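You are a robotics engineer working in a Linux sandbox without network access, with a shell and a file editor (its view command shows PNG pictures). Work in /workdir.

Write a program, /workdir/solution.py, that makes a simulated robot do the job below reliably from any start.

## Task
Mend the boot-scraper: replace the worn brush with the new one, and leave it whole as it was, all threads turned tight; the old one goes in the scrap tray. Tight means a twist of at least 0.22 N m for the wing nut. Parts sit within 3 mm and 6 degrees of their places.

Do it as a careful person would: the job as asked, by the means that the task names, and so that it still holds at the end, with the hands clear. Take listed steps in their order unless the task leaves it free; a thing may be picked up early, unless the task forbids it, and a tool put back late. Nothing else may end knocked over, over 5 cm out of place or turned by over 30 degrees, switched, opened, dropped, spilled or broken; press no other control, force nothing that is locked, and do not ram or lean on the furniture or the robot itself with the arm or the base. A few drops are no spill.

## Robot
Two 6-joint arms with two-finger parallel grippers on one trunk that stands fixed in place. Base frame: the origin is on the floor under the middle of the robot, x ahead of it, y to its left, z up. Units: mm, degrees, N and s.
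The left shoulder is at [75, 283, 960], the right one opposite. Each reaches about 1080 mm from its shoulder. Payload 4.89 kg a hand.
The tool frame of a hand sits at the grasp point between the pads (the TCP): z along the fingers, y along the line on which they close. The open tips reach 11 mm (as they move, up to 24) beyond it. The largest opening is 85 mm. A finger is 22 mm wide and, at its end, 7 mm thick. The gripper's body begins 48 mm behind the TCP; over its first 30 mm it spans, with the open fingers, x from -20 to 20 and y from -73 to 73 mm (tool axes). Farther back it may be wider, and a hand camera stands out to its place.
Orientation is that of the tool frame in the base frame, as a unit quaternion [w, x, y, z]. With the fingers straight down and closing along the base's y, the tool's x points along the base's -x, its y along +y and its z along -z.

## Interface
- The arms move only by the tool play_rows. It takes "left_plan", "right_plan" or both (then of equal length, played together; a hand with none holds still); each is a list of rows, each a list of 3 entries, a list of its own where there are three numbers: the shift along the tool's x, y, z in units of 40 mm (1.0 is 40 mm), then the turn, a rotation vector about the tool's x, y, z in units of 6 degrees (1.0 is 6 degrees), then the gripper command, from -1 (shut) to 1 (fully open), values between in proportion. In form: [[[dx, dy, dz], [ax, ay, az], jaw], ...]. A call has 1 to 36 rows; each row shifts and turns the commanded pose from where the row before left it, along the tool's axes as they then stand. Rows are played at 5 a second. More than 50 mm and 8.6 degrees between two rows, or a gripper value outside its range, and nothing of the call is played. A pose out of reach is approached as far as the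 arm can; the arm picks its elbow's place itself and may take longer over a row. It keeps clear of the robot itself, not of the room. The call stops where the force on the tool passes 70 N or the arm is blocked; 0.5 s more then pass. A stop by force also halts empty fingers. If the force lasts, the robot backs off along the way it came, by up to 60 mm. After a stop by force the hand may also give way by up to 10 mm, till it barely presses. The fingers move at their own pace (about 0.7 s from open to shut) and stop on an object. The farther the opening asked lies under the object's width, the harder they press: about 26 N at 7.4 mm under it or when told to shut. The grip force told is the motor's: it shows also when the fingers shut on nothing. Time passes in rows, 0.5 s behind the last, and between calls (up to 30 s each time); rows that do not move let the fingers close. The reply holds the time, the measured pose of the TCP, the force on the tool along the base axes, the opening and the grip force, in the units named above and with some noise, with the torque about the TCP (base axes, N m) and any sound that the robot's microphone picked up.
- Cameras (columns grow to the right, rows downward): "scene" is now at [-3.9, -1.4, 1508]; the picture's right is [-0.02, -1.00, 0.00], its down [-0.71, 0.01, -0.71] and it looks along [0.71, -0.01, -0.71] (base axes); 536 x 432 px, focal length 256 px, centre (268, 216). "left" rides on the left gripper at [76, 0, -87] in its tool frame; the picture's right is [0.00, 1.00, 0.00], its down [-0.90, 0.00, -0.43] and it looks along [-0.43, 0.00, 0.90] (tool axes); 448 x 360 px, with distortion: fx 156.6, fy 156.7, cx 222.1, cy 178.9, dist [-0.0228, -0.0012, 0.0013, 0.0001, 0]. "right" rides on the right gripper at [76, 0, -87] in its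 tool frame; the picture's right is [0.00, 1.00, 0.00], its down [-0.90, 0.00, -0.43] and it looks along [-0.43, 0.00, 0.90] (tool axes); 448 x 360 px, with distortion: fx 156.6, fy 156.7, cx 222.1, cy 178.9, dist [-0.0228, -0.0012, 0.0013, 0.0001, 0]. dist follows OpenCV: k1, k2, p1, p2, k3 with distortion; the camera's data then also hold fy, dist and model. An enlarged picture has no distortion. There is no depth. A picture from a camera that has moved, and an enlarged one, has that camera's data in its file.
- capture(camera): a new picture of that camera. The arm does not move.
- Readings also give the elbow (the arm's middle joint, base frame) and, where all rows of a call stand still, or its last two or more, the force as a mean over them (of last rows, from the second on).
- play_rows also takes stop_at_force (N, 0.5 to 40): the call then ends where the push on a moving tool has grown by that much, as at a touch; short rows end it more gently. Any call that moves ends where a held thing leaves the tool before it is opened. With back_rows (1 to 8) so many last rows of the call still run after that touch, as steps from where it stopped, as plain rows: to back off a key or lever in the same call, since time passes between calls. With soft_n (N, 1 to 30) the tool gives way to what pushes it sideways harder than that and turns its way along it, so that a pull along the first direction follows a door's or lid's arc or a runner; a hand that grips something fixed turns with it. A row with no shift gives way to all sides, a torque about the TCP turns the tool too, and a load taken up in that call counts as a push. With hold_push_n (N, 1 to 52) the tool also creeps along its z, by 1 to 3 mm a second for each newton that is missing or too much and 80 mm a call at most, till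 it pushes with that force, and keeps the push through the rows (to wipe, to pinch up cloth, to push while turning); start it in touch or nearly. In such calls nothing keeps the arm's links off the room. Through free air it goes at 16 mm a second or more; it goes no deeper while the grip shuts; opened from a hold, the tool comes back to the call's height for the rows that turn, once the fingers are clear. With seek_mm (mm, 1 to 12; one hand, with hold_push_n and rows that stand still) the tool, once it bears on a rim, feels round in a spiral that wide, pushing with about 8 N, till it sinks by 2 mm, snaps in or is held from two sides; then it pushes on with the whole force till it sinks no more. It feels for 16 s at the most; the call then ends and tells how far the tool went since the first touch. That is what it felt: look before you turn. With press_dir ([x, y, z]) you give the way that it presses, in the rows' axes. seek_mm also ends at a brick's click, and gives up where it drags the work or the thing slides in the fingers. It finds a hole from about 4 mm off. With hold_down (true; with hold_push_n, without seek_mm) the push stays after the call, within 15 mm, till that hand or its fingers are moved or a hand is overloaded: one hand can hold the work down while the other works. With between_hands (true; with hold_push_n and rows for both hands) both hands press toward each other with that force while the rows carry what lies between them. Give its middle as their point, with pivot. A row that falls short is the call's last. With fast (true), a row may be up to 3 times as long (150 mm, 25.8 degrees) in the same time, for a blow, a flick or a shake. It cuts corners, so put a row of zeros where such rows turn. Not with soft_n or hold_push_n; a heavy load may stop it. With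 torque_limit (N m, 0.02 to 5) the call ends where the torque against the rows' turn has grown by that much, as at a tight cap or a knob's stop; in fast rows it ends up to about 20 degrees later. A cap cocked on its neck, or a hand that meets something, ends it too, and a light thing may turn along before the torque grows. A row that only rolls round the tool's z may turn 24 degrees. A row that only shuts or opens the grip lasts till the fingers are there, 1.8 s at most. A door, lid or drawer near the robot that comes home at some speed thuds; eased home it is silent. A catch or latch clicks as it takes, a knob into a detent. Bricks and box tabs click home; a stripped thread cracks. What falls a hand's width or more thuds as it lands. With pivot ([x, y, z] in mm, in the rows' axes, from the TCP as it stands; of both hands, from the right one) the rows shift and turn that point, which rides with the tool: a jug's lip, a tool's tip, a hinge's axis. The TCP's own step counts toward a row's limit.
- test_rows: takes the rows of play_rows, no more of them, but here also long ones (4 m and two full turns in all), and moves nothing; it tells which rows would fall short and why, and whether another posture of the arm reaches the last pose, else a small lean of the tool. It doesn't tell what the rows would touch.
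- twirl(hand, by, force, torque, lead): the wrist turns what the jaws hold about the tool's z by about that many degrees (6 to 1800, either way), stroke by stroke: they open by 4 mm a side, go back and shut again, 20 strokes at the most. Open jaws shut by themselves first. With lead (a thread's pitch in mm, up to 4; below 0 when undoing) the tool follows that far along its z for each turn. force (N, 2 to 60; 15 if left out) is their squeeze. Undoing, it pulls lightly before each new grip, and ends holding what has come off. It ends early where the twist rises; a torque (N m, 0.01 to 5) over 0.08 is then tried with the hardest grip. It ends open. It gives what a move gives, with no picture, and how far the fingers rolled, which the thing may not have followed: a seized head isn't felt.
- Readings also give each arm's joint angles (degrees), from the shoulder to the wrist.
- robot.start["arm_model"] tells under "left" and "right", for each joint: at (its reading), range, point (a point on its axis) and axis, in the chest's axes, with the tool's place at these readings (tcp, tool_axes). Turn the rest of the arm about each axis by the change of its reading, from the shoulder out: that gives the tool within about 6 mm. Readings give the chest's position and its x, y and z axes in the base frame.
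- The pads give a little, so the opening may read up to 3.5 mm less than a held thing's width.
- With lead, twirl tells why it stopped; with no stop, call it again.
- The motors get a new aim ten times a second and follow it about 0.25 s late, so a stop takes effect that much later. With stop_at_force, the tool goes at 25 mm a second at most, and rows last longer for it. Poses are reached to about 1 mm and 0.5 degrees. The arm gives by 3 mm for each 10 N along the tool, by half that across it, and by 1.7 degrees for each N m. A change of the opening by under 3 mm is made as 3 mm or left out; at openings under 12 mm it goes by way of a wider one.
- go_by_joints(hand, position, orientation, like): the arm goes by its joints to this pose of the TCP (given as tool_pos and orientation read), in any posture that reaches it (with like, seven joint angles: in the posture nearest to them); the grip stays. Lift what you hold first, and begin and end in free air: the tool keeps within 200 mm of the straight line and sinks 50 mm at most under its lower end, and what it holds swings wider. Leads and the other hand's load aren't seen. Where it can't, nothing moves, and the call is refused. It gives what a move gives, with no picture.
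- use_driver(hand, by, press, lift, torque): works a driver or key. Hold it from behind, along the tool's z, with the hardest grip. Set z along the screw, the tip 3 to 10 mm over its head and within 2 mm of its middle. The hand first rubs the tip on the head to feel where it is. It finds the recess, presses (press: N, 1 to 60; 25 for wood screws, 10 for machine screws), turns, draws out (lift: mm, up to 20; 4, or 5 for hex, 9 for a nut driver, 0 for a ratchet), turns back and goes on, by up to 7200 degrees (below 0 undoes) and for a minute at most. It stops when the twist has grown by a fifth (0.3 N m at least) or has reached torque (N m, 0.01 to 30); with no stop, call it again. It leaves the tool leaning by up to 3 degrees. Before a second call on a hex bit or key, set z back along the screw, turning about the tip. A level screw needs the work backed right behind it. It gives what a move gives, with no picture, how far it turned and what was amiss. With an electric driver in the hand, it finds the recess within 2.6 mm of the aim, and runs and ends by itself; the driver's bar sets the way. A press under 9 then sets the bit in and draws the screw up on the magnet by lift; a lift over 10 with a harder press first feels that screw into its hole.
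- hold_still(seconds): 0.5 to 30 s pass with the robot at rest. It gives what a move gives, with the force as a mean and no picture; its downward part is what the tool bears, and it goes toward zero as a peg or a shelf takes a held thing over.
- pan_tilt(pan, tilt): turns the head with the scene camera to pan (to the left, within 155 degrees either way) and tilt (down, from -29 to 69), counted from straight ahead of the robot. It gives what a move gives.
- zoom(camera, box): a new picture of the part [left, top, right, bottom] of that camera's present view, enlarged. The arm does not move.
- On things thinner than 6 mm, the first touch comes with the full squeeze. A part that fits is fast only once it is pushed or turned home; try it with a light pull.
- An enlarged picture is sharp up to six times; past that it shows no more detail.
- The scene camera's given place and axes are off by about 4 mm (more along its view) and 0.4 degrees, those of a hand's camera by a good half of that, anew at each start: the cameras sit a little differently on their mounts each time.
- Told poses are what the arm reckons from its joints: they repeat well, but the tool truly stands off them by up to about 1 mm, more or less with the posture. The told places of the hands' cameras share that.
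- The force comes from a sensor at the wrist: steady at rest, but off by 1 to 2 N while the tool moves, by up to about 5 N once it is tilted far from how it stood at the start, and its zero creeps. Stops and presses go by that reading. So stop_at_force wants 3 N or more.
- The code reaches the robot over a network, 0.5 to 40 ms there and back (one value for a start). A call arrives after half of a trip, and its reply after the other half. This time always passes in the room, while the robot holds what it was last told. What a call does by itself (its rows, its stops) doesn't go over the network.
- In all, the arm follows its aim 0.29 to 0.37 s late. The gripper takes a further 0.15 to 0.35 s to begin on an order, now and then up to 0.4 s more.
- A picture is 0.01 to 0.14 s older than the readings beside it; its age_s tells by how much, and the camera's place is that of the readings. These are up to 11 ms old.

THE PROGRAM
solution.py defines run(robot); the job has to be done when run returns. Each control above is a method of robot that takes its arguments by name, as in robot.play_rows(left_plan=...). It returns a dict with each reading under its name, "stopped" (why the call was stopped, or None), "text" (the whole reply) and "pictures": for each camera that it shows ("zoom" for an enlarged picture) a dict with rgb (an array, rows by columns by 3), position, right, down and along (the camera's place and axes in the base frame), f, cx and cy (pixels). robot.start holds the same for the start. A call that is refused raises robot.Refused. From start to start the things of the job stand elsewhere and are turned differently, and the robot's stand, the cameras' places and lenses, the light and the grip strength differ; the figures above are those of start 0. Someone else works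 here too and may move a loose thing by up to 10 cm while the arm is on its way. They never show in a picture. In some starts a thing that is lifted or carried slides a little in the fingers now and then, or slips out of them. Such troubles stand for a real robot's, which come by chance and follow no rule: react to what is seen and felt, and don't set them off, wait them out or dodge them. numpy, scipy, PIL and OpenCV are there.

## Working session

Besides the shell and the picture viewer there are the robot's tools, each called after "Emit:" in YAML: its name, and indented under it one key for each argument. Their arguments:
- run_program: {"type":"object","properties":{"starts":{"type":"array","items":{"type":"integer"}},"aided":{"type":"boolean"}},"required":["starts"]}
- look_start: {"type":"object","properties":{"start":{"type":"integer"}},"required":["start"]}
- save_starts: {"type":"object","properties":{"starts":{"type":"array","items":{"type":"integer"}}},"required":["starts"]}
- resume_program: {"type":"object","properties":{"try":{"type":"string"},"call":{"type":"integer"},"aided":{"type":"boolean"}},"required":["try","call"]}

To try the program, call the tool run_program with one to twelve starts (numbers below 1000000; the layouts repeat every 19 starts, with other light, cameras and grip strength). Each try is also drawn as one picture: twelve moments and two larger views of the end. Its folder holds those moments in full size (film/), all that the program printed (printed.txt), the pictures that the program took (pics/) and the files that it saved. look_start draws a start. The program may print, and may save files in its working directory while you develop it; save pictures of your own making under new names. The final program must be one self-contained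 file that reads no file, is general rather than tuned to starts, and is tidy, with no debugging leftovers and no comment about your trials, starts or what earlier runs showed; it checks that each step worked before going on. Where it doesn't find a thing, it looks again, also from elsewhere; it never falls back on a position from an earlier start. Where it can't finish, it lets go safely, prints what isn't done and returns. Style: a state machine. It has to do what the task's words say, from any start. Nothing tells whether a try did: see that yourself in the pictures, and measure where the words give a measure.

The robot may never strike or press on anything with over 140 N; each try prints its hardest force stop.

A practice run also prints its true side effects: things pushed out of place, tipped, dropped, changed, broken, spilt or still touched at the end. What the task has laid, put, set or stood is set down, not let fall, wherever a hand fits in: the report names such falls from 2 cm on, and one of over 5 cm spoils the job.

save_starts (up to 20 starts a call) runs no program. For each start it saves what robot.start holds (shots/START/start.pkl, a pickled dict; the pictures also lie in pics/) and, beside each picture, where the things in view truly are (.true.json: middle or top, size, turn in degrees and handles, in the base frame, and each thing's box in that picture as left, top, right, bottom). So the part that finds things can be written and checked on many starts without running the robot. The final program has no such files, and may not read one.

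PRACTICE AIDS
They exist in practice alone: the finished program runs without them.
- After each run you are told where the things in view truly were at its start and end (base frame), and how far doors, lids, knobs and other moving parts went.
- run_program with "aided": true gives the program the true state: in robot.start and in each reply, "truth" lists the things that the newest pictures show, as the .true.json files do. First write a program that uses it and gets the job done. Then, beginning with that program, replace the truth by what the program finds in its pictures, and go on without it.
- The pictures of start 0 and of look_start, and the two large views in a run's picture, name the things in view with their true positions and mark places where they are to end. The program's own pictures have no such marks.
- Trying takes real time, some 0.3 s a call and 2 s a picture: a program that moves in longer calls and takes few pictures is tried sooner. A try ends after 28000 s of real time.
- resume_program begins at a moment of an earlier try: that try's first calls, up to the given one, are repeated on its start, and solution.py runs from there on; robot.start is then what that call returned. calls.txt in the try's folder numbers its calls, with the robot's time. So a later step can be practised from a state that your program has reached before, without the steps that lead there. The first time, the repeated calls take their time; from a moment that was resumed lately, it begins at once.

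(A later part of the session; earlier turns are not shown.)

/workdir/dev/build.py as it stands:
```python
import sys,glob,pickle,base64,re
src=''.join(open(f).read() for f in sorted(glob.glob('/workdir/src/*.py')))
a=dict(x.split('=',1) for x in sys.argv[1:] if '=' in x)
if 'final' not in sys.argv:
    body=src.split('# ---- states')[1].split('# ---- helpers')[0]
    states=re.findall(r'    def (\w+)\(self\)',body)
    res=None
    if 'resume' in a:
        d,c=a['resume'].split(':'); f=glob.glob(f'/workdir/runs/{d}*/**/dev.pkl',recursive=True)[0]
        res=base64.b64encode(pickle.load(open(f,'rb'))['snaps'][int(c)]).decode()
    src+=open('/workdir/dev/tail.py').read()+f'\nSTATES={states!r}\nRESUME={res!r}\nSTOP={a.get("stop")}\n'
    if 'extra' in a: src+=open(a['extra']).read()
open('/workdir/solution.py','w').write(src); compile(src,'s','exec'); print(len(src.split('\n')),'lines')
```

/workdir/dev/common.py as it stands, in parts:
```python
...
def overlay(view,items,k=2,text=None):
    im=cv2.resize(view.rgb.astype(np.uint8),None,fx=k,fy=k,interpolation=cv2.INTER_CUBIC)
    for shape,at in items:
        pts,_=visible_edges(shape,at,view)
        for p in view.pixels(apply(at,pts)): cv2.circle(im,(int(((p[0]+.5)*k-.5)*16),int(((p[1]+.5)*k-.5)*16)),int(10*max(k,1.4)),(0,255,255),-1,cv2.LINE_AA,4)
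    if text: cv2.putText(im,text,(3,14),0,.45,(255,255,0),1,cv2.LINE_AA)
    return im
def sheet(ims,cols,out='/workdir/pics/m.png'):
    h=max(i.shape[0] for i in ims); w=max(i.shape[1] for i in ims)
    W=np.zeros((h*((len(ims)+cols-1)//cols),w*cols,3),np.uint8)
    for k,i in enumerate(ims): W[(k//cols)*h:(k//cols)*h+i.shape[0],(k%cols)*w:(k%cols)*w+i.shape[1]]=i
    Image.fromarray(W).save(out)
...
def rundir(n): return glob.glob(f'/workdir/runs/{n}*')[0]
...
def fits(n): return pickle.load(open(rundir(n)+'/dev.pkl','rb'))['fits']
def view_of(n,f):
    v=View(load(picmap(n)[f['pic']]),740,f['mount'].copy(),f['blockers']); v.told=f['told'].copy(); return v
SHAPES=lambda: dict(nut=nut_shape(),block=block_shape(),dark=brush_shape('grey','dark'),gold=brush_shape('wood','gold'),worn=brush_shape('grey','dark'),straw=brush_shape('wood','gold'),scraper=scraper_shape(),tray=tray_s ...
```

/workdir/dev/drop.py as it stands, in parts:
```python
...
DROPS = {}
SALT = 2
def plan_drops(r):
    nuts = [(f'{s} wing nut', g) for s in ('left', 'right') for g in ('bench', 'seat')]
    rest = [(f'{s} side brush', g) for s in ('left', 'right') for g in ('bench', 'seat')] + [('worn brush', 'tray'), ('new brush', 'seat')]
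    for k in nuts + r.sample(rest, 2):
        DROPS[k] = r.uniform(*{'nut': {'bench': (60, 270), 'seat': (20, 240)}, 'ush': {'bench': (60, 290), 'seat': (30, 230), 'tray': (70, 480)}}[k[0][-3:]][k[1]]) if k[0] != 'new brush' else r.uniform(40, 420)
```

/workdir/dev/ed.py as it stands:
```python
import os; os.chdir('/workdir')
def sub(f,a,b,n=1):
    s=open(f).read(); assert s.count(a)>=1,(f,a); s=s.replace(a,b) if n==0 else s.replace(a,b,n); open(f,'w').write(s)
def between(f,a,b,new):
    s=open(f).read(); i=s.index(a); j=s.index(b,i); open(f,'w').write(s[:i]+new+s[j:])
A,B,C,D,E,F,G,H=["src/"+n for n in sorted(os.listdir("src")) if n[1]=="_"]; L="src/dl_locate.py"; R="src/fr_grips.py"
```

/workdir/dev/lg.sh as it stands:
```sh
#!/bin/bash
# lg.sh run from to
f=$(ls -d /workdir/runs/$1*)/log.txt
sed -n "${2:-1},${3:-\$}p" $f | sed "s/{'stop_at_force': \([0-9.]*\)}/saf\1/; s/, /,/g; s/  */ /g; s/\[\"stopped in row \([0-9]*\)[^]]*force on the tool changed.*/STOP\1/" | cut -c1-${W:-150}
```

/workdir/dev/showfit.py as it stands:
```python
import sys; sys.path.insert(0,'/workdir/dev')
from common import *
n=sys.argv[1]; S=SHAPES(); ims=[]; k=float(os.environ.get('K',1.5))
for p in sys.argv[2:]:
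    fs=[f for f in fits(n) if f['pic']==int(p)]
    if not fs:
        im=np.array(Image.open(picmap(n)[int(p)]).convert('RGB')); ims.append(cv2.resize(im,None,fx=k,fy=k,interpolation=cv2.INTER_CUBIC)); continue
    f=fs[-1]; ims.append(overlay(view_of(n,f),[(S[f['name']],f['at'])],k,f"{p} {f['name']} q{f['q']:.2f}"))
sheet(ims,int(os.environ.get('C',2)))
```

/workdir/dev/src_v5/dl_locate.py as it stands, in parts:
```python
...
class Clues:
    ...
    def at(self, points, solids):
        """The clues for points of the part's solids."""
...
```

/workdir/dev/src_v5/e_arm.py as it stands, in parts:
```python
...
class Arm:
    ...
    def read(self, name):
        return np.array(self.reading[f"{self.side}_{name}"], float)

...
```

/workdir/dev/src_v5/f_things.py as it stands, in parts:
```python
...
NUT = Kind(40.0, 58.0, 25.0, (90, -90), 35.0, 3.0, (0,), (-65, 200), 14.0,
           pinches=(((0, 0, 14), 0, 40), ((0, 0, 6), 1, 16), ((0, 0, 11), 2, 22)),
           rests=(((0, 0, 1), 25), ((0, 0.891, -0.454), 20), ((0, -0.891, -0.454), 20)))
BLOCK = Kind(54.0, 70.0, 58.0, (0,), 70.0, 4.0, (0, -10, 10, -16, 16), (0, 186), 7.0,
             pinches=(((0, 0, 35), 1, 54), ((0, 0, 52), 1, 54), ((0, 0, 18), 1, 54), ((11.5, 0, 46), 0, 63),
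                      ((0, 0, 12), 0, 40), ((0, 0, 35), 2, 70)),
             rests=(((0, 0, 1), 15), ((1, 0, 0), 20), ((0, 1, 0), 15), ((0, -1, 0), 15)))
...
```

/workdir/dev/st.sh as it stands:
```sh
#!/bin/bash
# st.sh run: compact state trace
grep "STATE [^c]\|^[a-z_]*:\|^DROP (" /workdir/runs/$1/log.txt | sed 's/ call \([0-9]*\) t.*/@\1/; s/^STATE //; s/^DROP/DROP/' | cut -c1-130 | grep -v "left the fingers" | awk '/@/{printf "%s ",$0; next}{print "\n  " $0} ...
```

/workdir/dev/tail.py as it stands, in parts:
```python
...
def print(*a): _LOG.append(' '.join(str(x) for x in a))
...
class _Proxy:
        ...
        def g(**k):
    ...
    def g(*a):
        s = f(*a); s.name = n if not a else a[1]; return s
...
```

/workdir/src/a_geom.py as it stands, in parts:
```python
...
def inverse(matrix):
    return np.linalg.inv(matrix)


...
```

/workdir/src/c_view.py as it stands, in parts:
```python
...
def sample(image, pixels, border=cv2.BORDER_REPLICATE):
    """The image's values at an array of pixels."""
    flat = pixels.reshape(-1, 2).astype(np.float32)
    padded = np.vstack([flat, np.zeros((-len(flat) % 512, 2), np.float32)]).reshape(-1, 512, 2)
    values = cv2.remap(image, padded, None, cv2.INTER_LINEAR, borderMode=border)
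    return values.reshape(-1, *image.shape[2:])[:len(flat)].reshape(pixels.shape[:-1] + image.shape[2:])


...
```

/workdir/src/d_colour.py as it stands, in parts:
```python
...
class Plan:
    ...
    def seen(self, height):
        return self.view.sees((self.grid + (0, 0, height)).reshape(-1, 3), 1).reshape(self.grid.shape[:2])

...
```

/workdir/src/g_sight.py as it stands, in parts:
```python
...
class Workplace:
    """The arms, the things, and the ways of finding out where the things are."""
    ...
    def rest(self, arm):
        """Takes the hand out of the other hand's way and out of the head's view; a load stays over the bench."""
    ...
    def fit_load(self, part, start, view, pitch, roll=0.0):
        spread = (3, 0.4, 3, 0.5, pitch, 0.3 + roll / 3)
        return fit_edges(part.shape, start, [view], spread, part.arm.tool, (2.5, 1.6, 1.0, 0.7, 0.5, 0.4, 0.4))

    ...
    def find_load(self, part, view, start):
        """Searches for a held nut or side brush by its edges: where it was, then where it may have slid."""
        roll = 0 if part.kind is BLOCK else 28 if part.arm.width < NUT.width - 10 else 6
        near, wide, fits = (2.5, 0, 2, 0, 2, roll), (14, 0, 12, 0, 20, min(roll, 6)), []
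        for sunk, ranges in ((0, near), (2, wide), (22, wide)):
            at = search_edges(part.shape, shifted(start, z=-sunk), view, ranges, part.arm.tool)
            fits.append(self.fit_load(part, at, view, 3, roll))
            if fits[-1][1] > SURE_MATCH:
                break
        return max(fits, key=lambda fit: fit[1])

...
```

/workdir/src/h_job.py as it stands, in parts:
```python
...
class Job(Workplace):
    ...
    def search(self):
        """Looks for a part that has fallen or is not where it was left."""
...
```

```bash
cd /workdir && cat > /tmp/r.py <<'EOF'
import sys; sys.path.insert(0,'/workdir/dev')
from common import *
n='021_start20'; S=SHAPES(); ims=[]
for p in (701,704):
    f=[f for f in fits(n) if f['pic']==p][0]; v=view_of(n,f)
    ims.append(overlay(v,[],1.5)); ims.append(overlay(v,[(S['nut'],f['at'])],1.5,f"{p} {f['q']:.2f}"))
sheet(ims,2)
EOF
python3 /tmp/r.py; dev/st.sh 021_start18 | head -40
```

```text
survey@0 learn_camera@4 unscrew lay_down@88 
  DROP ('left wing nut', 'bench') at [798.86 196.91  49.71] yaw 0.2 tilt 0.5
S@96 learn_camera@111 unscrew lay_down@191 
  DROP ('right wing nut', 'bench') at [ 836.18 -191.81  105.31] yaw 0.2 tilt 0.4
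S@197 pick_up@213 lay_down@221 pick_up@237 lay_down@249 
  DROP ('right side brush', 'bench') at [ 798.34 -181.22   50.46] yaw 90.5 tilt 0.1
S@256 TA@274 SR@282 S@290 pick_up@312 lay_down@320 pick_up@336 lay_down@347 pick_up@360 lay_down@380 pick_up@393 put pick_up@429 put pick_up@464 put_on@475 
  DROP ('left side brush', 'seat') at [834.54 192.25  97.29] yaw -90.0 tilt 0.6
S@482 TA@500 SR@508 S@516 TA@535 SR@543 S@552 pick_up@571 put pick_up@604 
  pick_up: the left wing nut is not where it was left
S@612 TA@625 draw_out@625 S@631 TA@645 SR@653 S@661 TA@675 SR@683 S@692 pick_up@707 put_on@718 
  DROP ('left wing nut', 'seat') at [835.5  193.35  73.63] yaw -179.9 tilt 1.7
S@725 pick_up@739 put_on@750 screw pick_up@817 
  pick_up: the right wing nut is not where it was left
S@825 TA@838 SR@846 S@855 pick_up@869 put_on@880 
  DROP ('right wing nut', 'seat') at [ 835.06 -190.13   60.56] yaw 0.9 tilt 1.8
S@887 pick_up@901 put_on@912 screw finish@977 
```

View /workdir/pics/m.png

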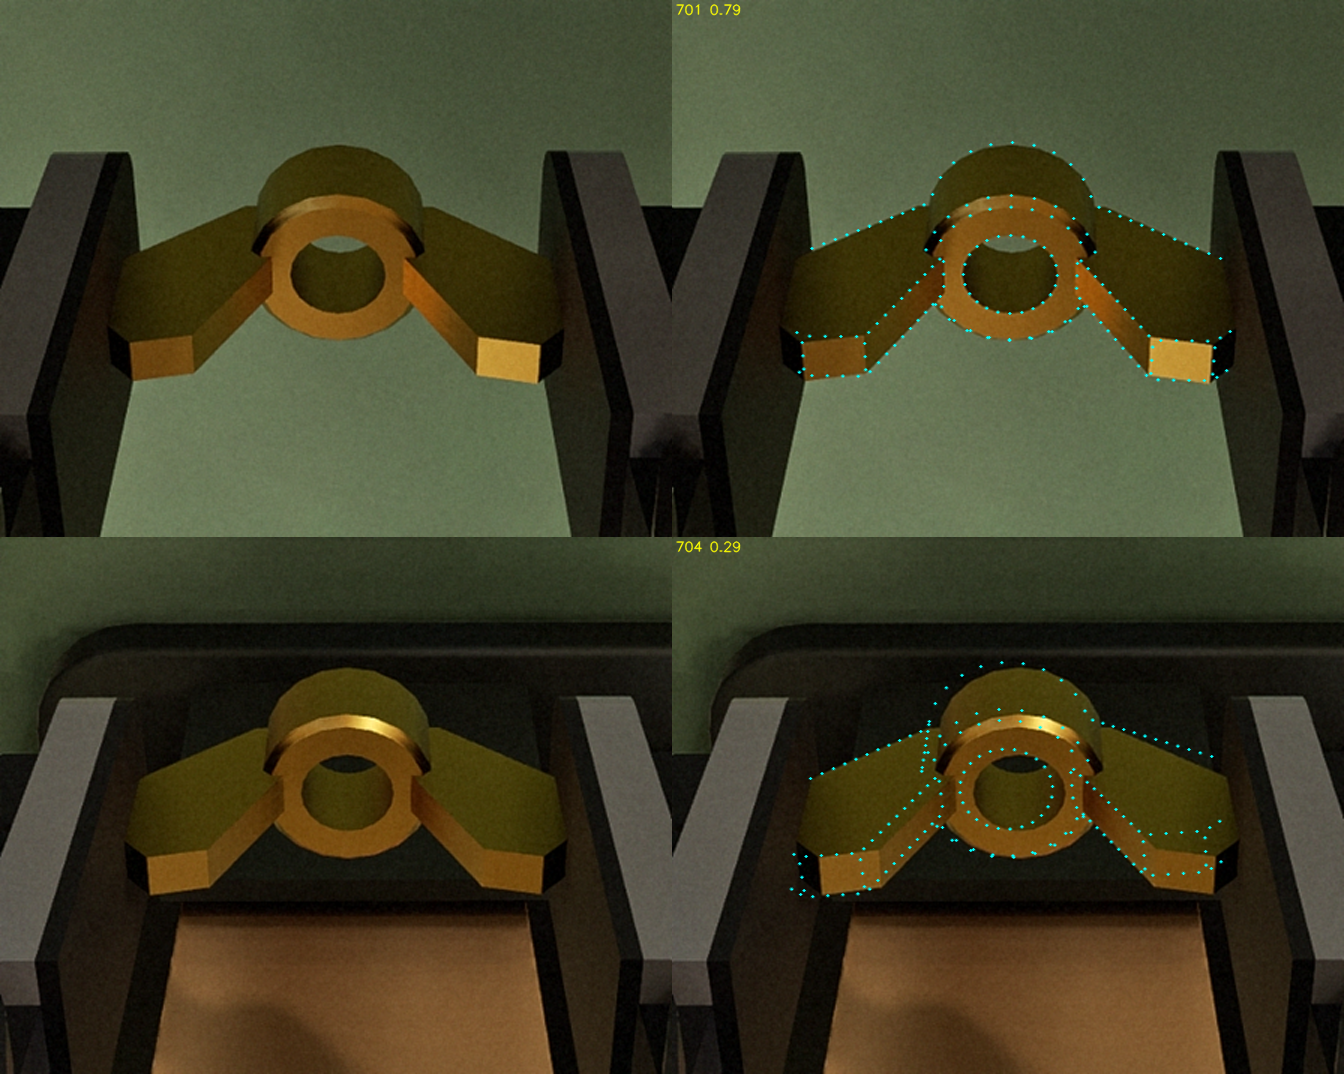

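```bash
cd /workdir && cat > /tmp/e.py <<'EOF'
import sys; sys.path.insert(0,'/workdir/dev')
from ed import *
sub(G,'(2.5, 0, 2, 0, 2, roll), (14, 0, 12, 0, 20, min(roll, 6))','(2.5, 1.2, 2, 0, 2, roll), (14, 0.75, 12, 0, 20, min(roll, 6))')
sub(G,'spread = (3, 0.4, 3, 0.5, pitch, 0.3 + roll / 3)','spread = (3, 0.8, 3, 0.5, pitch, 0.3 + roll / 3)')
EOF
python3 /tmp/e.py; cat > dev/t23.py <<'EOF'
import sys; sys.path.insert(0,'/workdir/dev')
from common import *
import re,types
S=SHAPES()
def one(n):
    F=fits(n); L=open(rundir(n)+'/log.txt').read().split('\n'); out=[]; seen=set(); w=0; W={}
    for l in L:
        m=re.search(r' w([\d.]+) ',l)
        if l.startswith('  #') and m: w=float(m[1])
        m=re.match(r'FIT pic(\d+)',l)
        if m: W[int(m[1])]=w
    for f in F:
        if f['name'] not in('nut','block') or f['pic'] in seen or not f['args'] or f['args'][2] is None or f['args'][1][:3]!=(2.5,0,2): continue
        if np.linalg.norm(f['args'][2][:3,3]-f['at'][:3,3])>90 or 'mount' in [l for l in L if l.startswith(f"FIT pic{f['pic']} ")][0]: continue
        seen.add(f['pic']); v=view_of(n,f); st,rg,tool=f['args']
        old=max((g for g in F if g['pic']==f['pic']),key=lambda g:g['q'])
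        part=types.SimpleNamespace(arm=types.SimpleNamespace(tool=tool,width=W[f['pic']]),kind=NUT if f['name']=='nut' else BLOCK,shape=S[f['name']])
        t=time.process_time(); at,q=Workplace.__new__(Workplace).find_load(part,v,st); t=time.process_time()-t
        out.append((n,f['pic'],f['name'],old['q'],q,np.linalg.norm(at[:3,3]-old['at'][:3,3]),(inverse(tool)@at)[1,3],t))
    return out
if __name__=='__main__':
    import multiprocessing as mp
    with mp.Pool(2) as p: R=sum(p.map(one,[n for n in sorted(os.listdir('/workdir/runs')) if n>='020']),[])
    for name in('nut','block'):
        A=np.array([r[3:] for r in R if r[2]==name]); print(name,len(A),'min',A.min(0),'median',np.median(A,0),'max',A.max(0))
    for r in R:
        if r[4]<.55 or r[5]>.8: print(*r[:3],np.array(r[3:]))
EOF
OMP_NUM_THREADS=1 timeout 570 python3 dev/t23.py
```

```text
nut 106 min [ 0.32  0.7   0.   -1.02  0.18] median [ 0.8   0.8   0.03 -0.08  0.84] max [ 0.86  0.86 10.21  1.2   1.19]
block 153 min [ 0.53  0.54  0.   -0.73  0.02] median [ 0.82  0.82  0.01 -0.1   0.03] max [0.92 0.92 0.4  1.11 0.63]
020_start16 91 nut [ 0.77  0.78  1.39 -0.4   1.01]
020_start16 191 nut [ 0.75  0.78  1.28 -0.86  1.12]
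020_start18 212 nut [ 0.85  0.84  1.09 -0.41  1.04]
020_start3 100 nut [ 0.73  0.78  1.64 -0.4   1.06]
020_start3 233 nut [ 0.79  0.8   1.45 -0.49  1.12]
021_start17 201 nut [ 0.72  0.76  1.98 -0.68  1.06]
021_start17 641 block [0.53 0.54 0.01 0.47 0.59]
021_start19 250 nut [0.72 0.75 2.41 0.24 0.89]
021_start20 589 nut [ 0.71  0.81  0.95 -0.69  0.22]
021_start20 592 nut [ 0.59  0.73  1.59 -0.04  0.21]
021_start20 704 nut [ 0.32  0.77 10.21  0.78  0.2 ]
021_start20 744 nut [0.74 0.77 0.84 0.8  0.21]
```

```bash
cd /workdir && sed -i 's/^SALT = 2/SALT = 3/' dev/drop.py && python3 - <<'EOF'
s=open('/workdir/dev/drop.py').read()
s=s.replace("for k in nuts + r.sample(rest, 2):","for k in r.sample(nuts, 1) + r.sample(rest[:4], 2) + rest[4:]:")
open('/workdir/dev/drop.py','w').write(s)
EOF
python3 dev/build.py extra=dev/drop.py
```

```text
2189 lines
```

Emit:
run_program:
  starts: [22,23,24,25,26,27]
  aided: true

```text
start 22: the program ran to its end; ended at 1779 s after 906 calls; force stops 0; side effects: none; picture: runs/022_start22/film.png
truly, at the start (base frame, mm): new brush middle [883.0, -195.0, 761.0], turned 176.0 degrees; side brush middle [885.0, 143.0, 805.0], turned -90.0 degrees; side brush middle [885.0, -43.0, 805.0], turned 90.0 degrees; wing nut middle [885.0, -55.0, 851.0], turned -90.0 degrees; worn brush middle [885.0, 50.0, 773.0], turned -90.0 degrees; boots scrap top [905.0, 350.0, 744.0], turned 0.0 degrees; scrap tray middle [905.0, 350.0, 755.0], turned 0.0 degrees
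truly, at the end (base frame, mm): new brush middle [885.0, 48.0, 773.0], turned -91.0 degrees; side brush middle [886.0, 141.0, 805.0], turned -91.0 degrees; side brush middle [884.0, -45.0, 805.0], turned 89.0 degrees; wing nut middle [886.0, 153.0, 851.0], turned -71.0 degrees; wing nut middle [883.0, -57.0, 851.0], turned -70.0 degrees; worn brush middle [908.0, 354.0, 765.0], turned 0.0 degrees; boots scrap top [905.0, 356.0, 744.0], turned 0.0 degrees
lay_down: the right wing nut left the fingers
pick_up: the left side brush left the fingers
lay_down: the worn brush left the fingers
put_on: the new brush left the fingers
slide_down: the new brush cannot be made out between the fingers
slide_down: the new brush cannot be made out between the fingers
put_on: the right side brush left the fingers
The left wing nut is tight: 0.52 N m.
The right wing nut is tight: 0.46 N m.
Done: the new brush is in, both wing nuts are tight and the worn brush is in the scrap tray.

start 23: the program ran to its end; ended at 1432 s after 818 calls; force stops 0; side effects: none; picture: runs/022_start23/film.png
truly, at the start (base frame, mm): new brush middle [721.0, -276.0, 761.0], turned 24.0 degrees; side brush middle [685.0, 93.0, 805.0], turned -90.0 degrees; side brush middle [685.0, -93.0, 805.0], turned 90.0 degrees; wing nut middle [685.0, 105.0, 851.0], turned -90.0 degrees; wing nut middle [685.0, -105.0, 851.0], turned -90.0 degrees; worn brush middle [685.0, 0.0, 773.0], turned -90.0 degrees; boots scrap top [705.0, 300.0, 744.0], turned 0.0 degrees; scrap tray middle [705.0, 300.0, 755.0], turned 0.0 degrees; boot-scraper base middle [672.0, 0.0, 793.0], turned -90.0 degrees
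truly, at the end (base frame, mm): new brush middle [685.0, 1.0, 773.0], turned 90.0 degrees; side brush middle [684.0, 94.0, 805.0], turned -91.0 degrees; side brush middle [685.0, -93.0, 805.0], turned 90.0 degrees; wing nut middle [685.0, 105.0, 851.0], turned 108.0 degrees; wing nut middle [685.0, -105.0, 851.0], turned 109.0 degrees; worn brush middle [707.0, 299.0, 765.0], turned 180.0 degrees; boots scrap top [705.0, 300.0, 744.0], turned 0.0 degrees; scrap tray middle [705.0, 300.0, 755.0], turned 0.0 degrees
lay_down: the left wing nut left the fingers
lay_down: the worn brush left the fingers
put_on: the new brush left the fingers
set_right: the new brush left the fingers
put_on: the right side brush left the fingers
put_on: the left side brush left the fingers
The left wing nut is tight: 0.45 N m.
pick_up: the right wing nut is not where it was left
The right wing nut is tight: 0.52 N m.
Done: the new brush is in, both wing nuts are tight and the worn brush is in the scrap tray.

start 24: the program ran to its end; ended at 1224 s after 718 calls; force stops 0; side effects: none; picture: runs/022_start24/film.png
truly, at the start (base frame, mm): new brush middle [692.0, -373.0, 761.0], turned -13.0 degrees; side brush middle [735.0, -7.0, 805.0], turned -90.0 degrees; side brush middle [735.0, -193.0, 805.0], turned 90.0 degrees; wing nut middle [735.0, 5.0, 851.0], turned -90.0 degrees; wing nut middle [735.0, -205.0, 851.0], turned -90.0 degrees; worn brush middle [735.0, -100.0, 773.0], turned -90.0 degrees; boots scrap top [755.0, 200.0, 744.0], turned 0.0 degrees; scrap tray middle [755.0, 200.0, 755.0], turned 0.0 degrees
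truly, at the end (base frame, mm): new brush middle [736.0, -100.0, 773.0], turned -90.0 degrees; side brush middle [736.0, 1.0, 882.0], turned -90.0 degrees; side brush middle [735.0, -193.0, 805.0], turned 90.0 degrees; wing nut middle [669.0, 99.0, 751.0], turned 0.0 degrees; wing nut middle [670.0, -291.0, 751.0], turned -10.0 degrees; worn brush middle [759.0, 200.0, 765.0], turned -179.0 degrees; boots scrap top [755.0, 200.0, 744.0], turned 0.0 degrees; scrap tray middle [755.0, 200.0, 755.0], turned 0.0 degrees
lay_down: the left side brush left the fingers
pick_up: the worn brush left the fingers
put_on: the new brush left the fingers
pick_up: the right side brush is not where it was left
put_on: the left side brush left the fingers
pick_up: the boot-scraper is not to be seen
pick_up: the boot-scraper is not to be seen
pick_up: the boot-scraper is not to be seen
pick_up: the boot-scraper is not to be seen
pick_up: the boot-scraper is not to be seen
pick_up: the boot-scraper is not to be seen
pick_up: the boot-scraper is not to be seen
pick_up: the boot-scraper is not to be seen
pick_up: the boot-scraper is not to be seen
Not done: left side brush to the seat; left wing nut to the seat; right wing nut to the seat

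start 25: the program ran to its end; ended at 1756 s after 981 calls; force stops 0; side effects: none; picture: runs/022_start25/film.png
truly, at the start (base frame, mm): new brush middle [811.0, -440.0, 761.0], turned -164.0 degrees; side brush middle [785.0, -7.0, 805.0], turned -90.0 degrees; side brush middle [785.0, -193.0, 805.0], turned 90.0 degrees; wing nut middle [785.0, 5.0, 851.0], turned -90.0 degrees; wing nut middle [785.0, -205.0, 851.0], turned -90.0 degrees; worn brush middle [785.0, -100.0, 773.0], turned -90.0 degrees; boots scrap top [805.0, 200.0, 744.0], turned 0.0 degrees; boot-scraper base middle [772.0, -100.0, 793.0], turned -90.0 degrees; scrap tray middle [805.0, 200.0, 755.0], turned 0.0 degrees
truly, at the end (base frame, mm): new brush middle [786.0, -99.0, 773.0], turned 90.0 degrees; side brush middle [786.0, -6.0, 805.0], turned -90.0 degrees; side brush middle [786.0, -193.0, 805.0], turned 90.0 degrees; wing nut middle [785.0, 6.0, 851.0], turned -69.0 degrees; wing nut middle [786.0, -204.0, 851.0], turned -84.0 degrees; worn brush middle [808.0, 203.0, 765.0], turned 0.0 degrees; boots scrap top [805.0, 200.0, 744.0], turned 0.0 degrees
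lay_down: the right wing nut left the fingers
lay_down: the right side brush left the fingers
lay_down: the worn brush left the fingers
put_on: the new brush left the fingers
slide_down: the new brush left the fingers
put_on: the right side brush left the fingers
put_on: the right side brush left the fingers
pick_up: the fingers did not get the right side brush
put_on: the right side brush left the fingers
The left wing nut is tight: 0.44 N m.
pick_up: the right wing nut is not where it was left
take_anyhow: the fingers did not get the right wing nut
The right wing nut is tight: 0.45 N m.
Done: the new brush is in, both wing nuts are tight and the worn brush is in the scrap tray.

start 26: the program ran to its end; ended at 1813 s after 990 calls; force stops 0; side effects: none; picture: runs/022_start26/film.png
truly, at the start (base frame, mm): new brush middle [699.0, -292.0, 761.0], turned -92.0 degrees; side brush middle [685.0, 93.0, 805.0], turned -90.0 degrees; side brush middle [685.0, -93.0, 805.0], turned 90.0 degrees; wing nut middle [685.0, 105.0, 851.0], turned -90.0 degrees; wing nut middle [685.0, -105.0, 851.0], turned -90.0 degrees; worn brush middle [685.0, 0.0, 773.0], turned -90.0 degrees; boots scrap top [705.0, 300.0, 744.0], turned 0.0 degrees; boot-scraper base middle [672.0, 0.0, 793.0], turned -90.0 degrees; scrap tray middle [705.0, 300.0, 755.0], turned 0.0 degrees
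truly, at the end (base frame, mm): new brush middle [687.0, 0.0, 773.0], turned -89.0 degrees; side brush middle [685.0, 93.0, 805.0], turned -89.0 degrees; side brush middle [689.0, -94.0, 805.0], turned 91.0 degrees; wing nut middle [685.0, 104.0, 851.0], turned -62.0 degrees; wing nut middle [688.0, -106.0, 851.0], turned 106.0 degrees; worn brush middle [708.0, 298.0, 765.0], turned 1.0 degrees; boots scrap top [705.0, 300.0, 744.0], turned 0.0 degrees; scrap tray middle [705.0, 300.0, 755.0], turned 0.0 degrees
lay_down: the right wing nut left the fingers
lay_down: the right side brush left the fingers
pick_up: the worn brush left the fingers
lay_down: the worn brush left the fingers
set_right: the left arm was stopped: stopped in row 6 (left hand): the arm was blocked (forearm on something outside); the commanded pose is now the measured one
put_on: the new brush left the fingers
pick_up: the fingers met something beside the new brush
put_on: the left side brush left the fingers
The left wing nut is tight: 0.44 N m.
pick_up: the right wing nut is not where it was left
put_on: the right wing nut left the fingers
The right wing nut is tight: 0.50 N m.
Done: the new brush is in, both wing nuts are tight and the worn brush is in the scrap tray.

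start 27: the program ran to its end; ended at 1991 s after 1053 calls; force stops 0; side effects: none; picture: runs/022_start27/film.png
truly, at the start (base frame, mm): new brush middle [768.0, -334.0, 761.0], turned -128.0 degrees; side brush middle [785.0, 43.0, 805.0], turned -90.0 degrees; side brush middle [785.0, -143.0, 805.0], turned 90.0 degrees; wing nut middle [785.0, 55.0, 851.0], turned -90.0 degrees; wing nut middle [785.0, -155.0, 851.0], turned -90.0 degrees; worn brush middle [785.0, -50.0, 773.0], turned -90.0 degrees; boots scrap top [805.0, 250.0, 744.0], turned 0.0 degrees; boot-scraper base middle [772.0, -50.0, 793.0], turned -90.0 degrees
truly, at the end (base frame, mm): new brush middle [787.0, -50.0, 773.0], turned -90.0 degrees; side brush middle [787.0, 45.0, 805.0], turned -90.0 degrees; side brush middle [788.0, -142.0, 805.0], turned 90.0 degrees; wing nut middle [786.0, 56.0, 851.0], turned 107.0 degrees; wing nut middle [787.0, -154.0, 851.0], turned -72.0 degrees; worn brush middle [804.0, 250.0, 765.0], turned 0.0 degrees; boots scrap top [805.0, 250.0, 744.0], turned 0.0 degrees
lay_down: the right wing nut left the fingers
lay_down: the right side brush left the fingers
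lay_down: the worn brush left the fingers
put_on: the new brush left the fingers
put_on: the left side brush left the fingers
The left wing nut is tight: 0.47 N m.
pick_up: the right wing nut is not where it was left
The right wing nut is tight: 0.53 N m.
Done: the new brush is in, both wing nuts are tight and the worn brush is in the scrap tray.
```

```bash
cd /workdir; for s in 22 24 25 26; do echo == $s; dev/st.sh 022_start$s; done
```

```text
== 22
survey@0 learn_camera@4 unscrew lay_down@86 learn_camera@104 unscrew lay_down@184 
  DROP ('right wing nut', 'bench') at [ 885.03 -143.31   78.65] yaw 0.2 tilt 0.1
S@192 TA@206 SR@214 S@222 pick_up@238 lay_down@249 pick_up@266 
  DROP ('left side brush', 'bench') at [885.22 153.69 110.79] yaw -90.1 tilt 0.1
S@280 pick_up@300 lay_down@311 pick_up@324 lay_down@344 
  DROP ('worn brush', 'tray') at [892.74 204.16 114.03] yaw -90.2 tilt 0.4
S@348 TA@366 SR@374 S@382 pick_up@401 lay_down@411 TA@425 SR@433 S@441 pick_up@460 put_on@473 
  DROP ('new brush', 'seat') at [ 864.05 -353.28   98.76] yaw 159.8 tilt 0.1
S@477 pick_up@495 put 
  slide_down: the new brush cannot be made out between the fingers
SR@524 S@532 pick_up@551 put 
  slide_down: the new brush cannot be made out between the fingers
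SR@582 S@589 pick_up@608 put pick_up@643 put_on@654 
  DROP ('right side brush', 'seat') at [ 769.45 -122.5    47.1 ] yaw 90.6 tilt 0.1
S@658 pick_up@676 put pick_up@710 put pick_up@745 put_on@757 screw pick_up@825 put_on@837 screw finish@905 

== 24
survey@0 learn_camera@4 unscrew lay_down@88 learn_camera@108 unscrew lay_down@188 pick_up@209 lay_down@221 pick_up@238 lay_down@250 
  DROP ('left side brush', 'bench') at [735.93  32.09 114.2 ] yaw -89.8 tilt 0.1
S@254 TA@272 SR@280 S@289 pick_up@310 lay_down@318 pick_up@330 
  DROP ('worn brush', 'tray') at [736.72 -99.94  95.2 ] yaw -89.9 tilt 0.4
S@350 pick_up@362 lay_down@378 pick_up@391 put_on@404 
  DROP ('new brush', 'seat') at [ 692.06 -373.45   88.73] yaw 167.4 tilt 0.3
S@408 pick_up@426 put pick_up@461 
  pick_up: the right side brush is not where it was left
S@468 pick_up@486 put pick_up@521 put_on@532 
  DROP ('left side brush', 'seat') at [736.42  11.34 114.24] yaw -90.2 tilt 0.7
S@541 pick_up@554 
  pick_up: the boot-scraper is not to be seen
pick_up@574 
  pick_up: the boot-scraper is not to be seen
pick_up@592 
  pick_up: the boot-scraper is not to be seen
pick_up@610 
  pick_up: the boot-scraper is not to be seen
pick_up@628 
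  pick_up: the boot-scraper is not to be seen
pick_up@646 
  pick_up: the boot-scraper is not to be seen
pick_up@664 
  pick_up: the boot-scraper is not to be seen
pick_up@682 
  pick_up: the boot-scraper is not to be seen
pick_up@700 
  pick_up: the boot-scraper is not to be seen
give_up@717 

== 25
survey@0 learn_camera@4 unscrew lay_down@86 learn_camera@104 unscrew lay_down@184 
  DROP ('right wing nut', 'bench') at [ 718.4  -299.3    19.94] yaw 0.1 tilt 0.4
S@198 pick_up@214 lay_down@225 
  DROP ('right side brush', 'bench') at [ 784.49 -295.16   25.99] yaw 90.4 tilt 0.2
S@236 pick_up@258 lay_down@270 pick_up@283 lay_down@303 
  DROP ('worn brush', 'tray') at [807.39 190.6  115.74] yaw -89.9 tilt 0.1
S@307 pick_up@325 lay_down@335 pick_up@349 put_on@361 
  DROP ('new brush', 'seat') at [ 779.81 -269.31  114.64] yaw -90.5 tilt 0.3
S@369 pick_up@387 put S@414 pick_up@427 put pick_up@461 put_on@472 S@478 TA@497 SR@505 S@514 pick_up@533 put_on@543 S@548 pick_up@567 
  pick_up: the fingers did not get the right side brush
S@579 pick_up@598 put_on@608 
  DROP ('right side brush', 'seat') at [ 783.72 -292.13   98.14] yaw 89.7 tilt 0.1
S@615 TA@633 SR@641 S@649 TA@668 SR@676 S@684 pick_up@703 put pick_up@737 put pick_up@771 put_on@783 screw pick_up@851 
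  pick_up: the right wing nut is not where it was left
S@859 TA@872 
  TA: the fingers did not get the right wing nut
S@881 pick_up@895 put_on@906 screw finish@980 

== 26
survey@0 learn_camera@4 unscrew lay_down@86 learn_camera@104 unscrew lay_down@184 S@191 pick_up@207 lay_down@218 
  DROP ('right side brush', 'bench') at [ 641.09 -183.24   50.58] yaw 90.3 tilt 0.2
S@225 TA@243 SR@251 S@259 pick_up@280 lay_down@288 pick_up@304 lay_down@316 pick_up@329 S@346 pick_up@359 lay_down@375 
  DROP ('worn brush', 'tray') at [688.09  29.5  114.22] yaw -90.2 tilt 0.4
S@379 TA@409 SR@417 S@425 TA@444 SR@452 
  SR: the left arm was stopped: stopped in row 6 (left hand): the arm was blocked (forearm on something outside); the command
S@462 pick_up@481 lay_down@491 pick_up@505 put_on@518 
  DROP ('new brush', 'seat') at [ 681.48 -136.08  114.65] yaw 90.2 tilt 0.1
S@526 TA@544 SR@552 S@560 pick_up@579 
  pick_up: the fingers met something beside the new brush
S@591 pick_up@609 put pick_up@644 put pick_up@679 put_on@690 
  DROP ('left side brush', 'seat') at [685.96 191.28  71.3 ] yaw -89.7 tilt 0.2
S@697 pick_up@715 put pick_up@748 put_on@760 screw pick_up@826 
  pick_up: the right wing nut is not where it was left
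S@834 TA@847 SR@855 S@863 pick_up@877 put_on@888 
  DROP ('right wing nut', 'seat') at [ 640.63 -200.47   49.39] yaw -114.2 tilt 1.4
S@894 pick_up@908 put_on@919 screw finish@989 
```

```bash
cd /workdir && n=$(grep -n "cannot be made out" runs/022_start22/log.txt | head -1 | cut -d: -f1); W=165 dev/lg.sh 022_start22 $((n-24)) $((n+3)); n=$(grep -n "cannot be made out" runs/022_start22/log.txt | tail -1 | cut -d: -f1); W=165 dev/lg.sh 022_start22 $((n-12)) $((n+1))
```

```text
FIT pic499 stud q0.79 [884.81 153.85 106.5 ] yaw -0.1 tilt 0.0 
 #500 t898.6 r n36 p[853.7,-281.1,894.5] y120.8 l21.1 F[-0.1,1.9,0.7] T[-0.21,0.03,-0.05] w85.2 
 #501 t901.2 r n9 p[864.1,-352.1,896.1] y160.1 l25.3 F[1.0,1.7,0.0] T[-0.2,0.17,-0.13] w85.2 
FIT pic502 gold q0.98 [ 863.16 -352.75 0. ] yaw -19.7 tilt 0.0 | T new brush [864.0,-352.0] z0.0 y160.0 t0
 #503 t902.3 r n2 p[863.3,-352.8,897.1] y160.4 l25.0 F[0.9,1.6,-0.2] T[-0.2,0.15,-0.14] w85.2 
 #504 t903.6 r n1 p[863.3,-352.9,897.2] y160.4 l25.0 F[0.8,1.9,-0.5] T[-0.25,0.12,-0.14] w66.5 
 #505 t905.4 r n5 p[863.0,-353.0,811.7] y160.4 l25.0 F[0.9,1.6,0.1] T[-0.19,0.16,-0.11] w66.5 
 #506 t908.1 r n10 saf10.0 p[863.2,-353.1,764.4] y160.4 l25.0 F[1.1,1.2,0.5] T[-0.13,0.2,-0.09] w66.5 
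 #507 t910.3 r n1 p[863.2,-353.0,764.4] y160.4 l25.1 F[0.9,1.3,0.7] T[-0.12,0.08,-0.05] w54.0 
FIT pic508 gold q0.95 [ 863.35 -353.72 -0.89] yaw -19.8 tilt 0.3 | T new brush [864.0,-353.0] z0.0 y160.0 t0
STATE choose call 508 t910.3 new brush>seat cpu 53
STATE put_on call 508 t910.3 new brush>seat cpu 53
 #509 t915.8 r n8 saf4.5 p[862.6,-352.8,879.6] y160.4 l25.0 F[0.8,0.9,-2.2] T[-0.1,0.12,-0.09] w54.0 
FIT tufts pic510 q0.96 [ 863.07 -353.66 111.58] yaw -19.8 tilt 0.7 | T new brush [863.0,-353.0] z111.0 y160.0 t1
 #511 t917.1 r n1 saf4.5 p[862.9,-353.0,884.0] y160.4 l25.0 F[0.5,1.6,-2.3] T[-0.21,0.07,-0.13] w54.0 
 #512 t918.3 r n1 saf4.5 p[873.8,-352.9,884.0] y160.4 l25.0 F[0.7,1.0,-1.8] T[-0.12,0.13,-0.08] w54.0 
 #513 t926.9 r n36 saf4.53 p[874.1,-352.2,884.4] y-43.0 l25.2 F[-0.8,-0.5,-2.4] T[0.06,-0.09,-0.11] w54.0 
 #514 t929.6 r n10 saf4.53 p[873.9,-352.4,883.9] y-90.1 l25.2 F[0.5,-0.2,-2.2] T[0.04,0.09,-0.01] w54.0 
 #515 t946.3 r n27 saf4.59 p[884.3,48.5,884.1] y-90.0 l24.6 F[0.4,-0.6,-3.1] T[0.15,0.05,-0.02] w54.0 
FIT tufts pic516 q0.41 [884.84 48.46 115.94] yaw 89.8 tilt 0.3 | T new brush [884.0,49.0] z116.0 y-90.0 t0
STATE slide_down call 516 t946.3 new brush>seat cpu 54
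 #517 t948.1 r n3 p[884.2,48.9,875.8] y-90.0 l24.1 F[0.2,0.5,-1.7] T[-0.07,0.05,-0.01] w54.0 
 #518 t955.2 r n32 p[883.9,48.9,869.7] y-90.0 l24.1 F[0.1,-0.1,-2.0] T[0.01,0.04,-0.03] w54.0 
FIT tufts pic519 q0.34 [884.48 48.3 101.05] yaw 89.8 tilt 0.3 | T new brush [884.0,49.0] z102.0 y-90.0 t0
slide_down: the new brush cannot be made out between the fingers
STATE recover call 519 t955.2 new brush>seat cpu 54
 #520 t958.0 r n8 saf15.0 p[884.2,49.6,909.1] y-90.0 l24.1 F[0.8,0.2,-1.9] T[-0.03,0.12,-0.01] w54.0 
STATE choose call 520 t958.0 new brush>seat cpu 54
 #567 t1070.1 r n3 saf4.5 p[874.3,-276.8,878.7] y119.9 l24.9 F[0.1,1.6,-1.6] T[-0.18,0.03,-0.07] w54.0 
 #568 t1079.1 r n36 saf4.53 p[874.2,-277.1,879.1] y-78.1 l25.2 F[0.8,0.1,-2.4] T[0.02,0.12,0.0] w54.0 
 #569 t1080.4 r n3 saf4.53 p[874.3,-277.1,879.4] y-89.3 l25.2 F[0.2,-0.4,-2.4] T[0.09,0.06,-0.04] w54.0 
 #570 t1094.1 r n22 saf4.54 p[883.6,48.4,880.2] y-90.0 l25.1 F[0.7,-0.5,-2.3] T[0.09,0.1,0.0] w54.0 
FIT tufts pic571 q0.45 [884.1 47.36 114.98] yaw 89.8 tilt 0.2 | T new brush [884.0,48.0] z115.0 y-90.0 t0
STATE slide_down call 571 t1094.1 new brush>seat cpu 63
 #572 t1095.8 r n3 p[883.7,50.5,873.6] y-89.8 l25.1 F[0.7,0.0,-1.9] T[0.01,0.09,0.01] w54.0 
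 #573 t1102.9 r n32 p[883.6,49.4,866.1] y-90.0 l25.2 F[1.4,-0.1,-1.8] T[0.06,0.12,-0.04] w54.0 
FIT tufts pic574 q0.54 [884.1 48.17 100.82] yaw 89.8 tilt 0.1 | T new brush [884.0,49.0] z101.0 y-90.0 t0
 #575 t1104.7 r n3 p[883.9,50.1,861.6] y-90.0 l25.1 F[0.4,-0.1,-2.0] T[0.05,0.05,-0.03] w54.0 
 #576 t1111.8 r n32 p[884.0,49.2,857.2] y-90.0 l25.1 F[1.1,-0.3,-2.2] T[0.1,0.11,-0.02] w54.0 
FIT tufts pic577 q0.39 [884.57 48.44 91.66] yaw 89.8 tilt 0.6 | T new brush [884.0,49.0] z92.0 y-90.0 t0
slide_down: the new brush cannot be made out between the fingers
STATE recover call 577 t1111.8 new brush>seat cpu 63
```

```bash
cd /workdir && n=$(grep -n "forearm on something" runs/022_start26/log.txt | head -1 | cut -d: -f1); W=150 dev/lg.sh 022_start26 $((n-14)) $((n+5)); for s in 23 25 26 27; do echo == $s; grep -n "FIT.* nut .*T wing nut \[[0-9.]*, -" runs/022_start$s/log.txt | awk -F'[|]' '{split($1,a," "); t=$2; sub(/mount.*/,"",t); if (t!=p) print a[2], t; p=t}' | grep -v "z1[0-9][0-9]" | head -14; done
```

```text
 #448 t790.6 l n5 p[631.0,403.9,891.7] y-19.2 l9.3 F[0.4,-0.5,0.9] T[0.04,0.05,0.0] w54.5 
 #449 t791.9 l n3 p[631.3,404.1,847.9] y-19.2 l9.5 F[0.1,-0.1,1.1] T[-0.03,0.02,0.02] w54.5 
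 #450 t795.4 l n14 saf10.0 p[634.2,412.8,778.5] y-19.2 l9.5 F[-0.1,-0.4,1.0] T[0.01,-0.01,0.01] w54.5 
 #451 t797.3 l n1 p[634.2,412.7,778.6] y-19.2 l9.4 F[0.7,-0.9,0.8] T[0.08,0.2,0.03] w42.0 
 #452 t800.4 l n12 saf15.0 p[633.7,412.8,822.8] y-19.2 l9.5 F[-0.2,-0.3,-1.6] T[0.0,0.02,-0.03] w42.0 
STATE choose call 452 t800.4 worn brush>tray cpu 60
STATE set_right call 452 t800.4 worn brush>tray cpu 60
 #453 t805.7 l n8 saf4.5 p[633.2,412.8,938.7] y-19.2 l9.5 F[0.6,0.2,-1.4] T[-0.08,0.1,0.0] w42.0 
 #454 t809.6 l n16 saf11.58 p[664.6,430.6,939.4] y0.0 l64.8 F[0.1,1.1,3.1] T[0.56,-0.09,0.03] w42.0 
 #455 t814.2 l n7 saf4.52 p[665.0,429.5,841.1] y0.0 l64.8 F[0.4,1.0,3.0] T[0.55,-0.07,0.01] w42.0 
 #456 t815.7 l n4 saf6.0 p[665.1,429.7,826.0] y0.0 l64.8 F[0.4,1.3,3.1] T[0.55,-0.07,0.0] w42.0 
 #457 t818.0 l n8 saf6.0 p[664.6,430.6,789.4] y0.0 l64.8 F[1.0,1.4,3.4] T[0.58,-0.04,-0.08] w42.0 
 #458 t821.9 l n23 saf7.0 p[665.1,430.1,776.5] y1.1 l65.3 F[1.2,1.5,5.4] T[0.47,0.19,-0.01] w42.0 STOP17
 #459 t823.4 l n1 p[664.7,429.8,779.9] y0.0 l64.6 F[-1.0,-3.6,15.8] T[0.73,-0.04,-0.05] w52.3 
 #460 t825.9 l n7 p[663.2,493.9,813.2] y0.0 l65.0 F[0.3,1.3,4.7] T[0.51,-0.06,0.01] w54.5 ['the left forearm leant on something,up to 39 N','stopped i
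set_right: the left arm was stopped: stopped in row 6 (left hand): the arm was blocked (forearm on something outside); the commanded pose is now the m
STATE recover call 460 t825.9 worn brush>tray cpu 60
 #461 t827.3 l n1 p[663.3,493.8,813.2] y0.0 l65.0 F[0.7,1.1,4.1] T[0.43,-0.04,-0.04] w74.4 
 #462 t832.2 l n21 saf15.0 p[663.1,494.2,916.0] y0.0 l64.8 F[1.0,1.0,4.2] T[0.45,-0.04,-0.1] w74.4 
STATE choose call 462 t832.2 worn brush>tray cpu 60
== 23
pic216  T wing nut [684.0, -193.0] z50.0 y0.0 t1
pic218  T wing nut [619.0, -201.0] z52.0 y0.0 t1
pic220  T wing nut [619.0, -201.0] z46.0 y0.0 t1
pic228  T wing nut [619.0, -201.0] z0.0 y0.0 t0
pic733  T wing nut [553.0, -274.0] z0.0 y9.0 t0 
pic743  T wing nut [553.0, -274.0] z0.0 y9.0 t0
pic750  T wing nut [553.0, -274.0] z50.0 y9.0 t0
== 25
pic190  T wing nut [785.0, -292.0] z49.0 y0.0 t1
pic192  T wing nut [720.0, -300.0] z50.0 y0.0 t1
pic194  T wing nut [719.0, -300.0] z45.0 y0.0 t1
pic208  T wing nut [710.0, -302.0] z0.0 y-60.0 t0 
pic868  T wing nut [662.0, -311.0] z-6.0 y-16.0 t90 
pic891  T wing nut [667.0, -289.0] z0.0 y-90.0 t0 
pic901  T wing nut [667.0, -289.0] z0.0 y-90.0 t0
pic908  T wing nut [666.0, -288.0] z50.0 y-90.0 t0
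== 26
pic188  T wing nut [684.0, -193.0] z50.0 y0.0 t1
pic201  T wing nut [612.0, -198.0] z0.0 y7.0 t0 
pic833  T wing nut [626.0, -210.0] z-10.0 y7.0 t43
pic843  T wing nut [626.0, -210.0] z-10.0 y7.0 t43 
pic873  T wing nut [622.0, -202.0] z0.0 y21.0 t0 
pic883  T wing nut [622.0, -202.0] z0.0 y21.0 t0
pic890  T wing nut [621.0, -202.0] z50.0 y21.0 t0
pic904  T wing nut [639.0, -200.0] z0.0 y66.0 t0 
pic914  T wing nut [639.0, -200.0] z0.0 y66.0 t0
pic921  T wing nut [639.0, -200.0] z50.0 y66.0 t0
== 27
pic202  T wing nut [784.0, -242.0] z0.0 y3.0 t0 
pic222  T wing nut [773.0, -237.0] z0.0 y17.0 t0 
pic252  T wing nut [720.0, -250.0] z0.0 y-90.0 t0 
pic938  T wing nut [615.0, -309.0] z-6.0 y-129.0 t90 
pic968  T wing nut [720.0, -248.0] z0.0 y-130.0 t0 
pic978  T wing nut [720.0, -248.0] z0.0 y-130.0 t0
pic985  T wing nut [720.0, -248.0] z49.0 y-130.0 t0
```

```bash
cd /workdir && K=1.15 C=3 python3 dev/showfit.py 022_start22 510 516 519; cp pics/m.png pics/m2.png; python3 - <<'EOF'
from PIL import Image
import glob
fs=sorted(glob.glob('/workdir/runs/022_start26/film/*.png')); print(fs)
EOF
```

```text
['/workdir/runs/022_start26/film/00_0s.png', '/workdir/runs/022_start26/film/01_52s.png', '/workdir/runs/022_start26/film/02_96s.png', '/workdir/runs/022_start26/film/03_157s.png', '/workdir/runs/022_start26/film/04_249s.png', '/workdir/runs/022_start26/film/05_391s.png', '/workdir/runs/022_start26/film/06_634s.png', '/workdir/runs/022_start26/film/07_785s.png', '/workdir/runs/022_start26/film/08_970s.png', '/workdir/runs/022_start26/film/09_1204s.png', '/workdir/runs/022_start26/film/10_1488s.png', '/workdir/runs/022_start26/film/11_1813s.png']
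```

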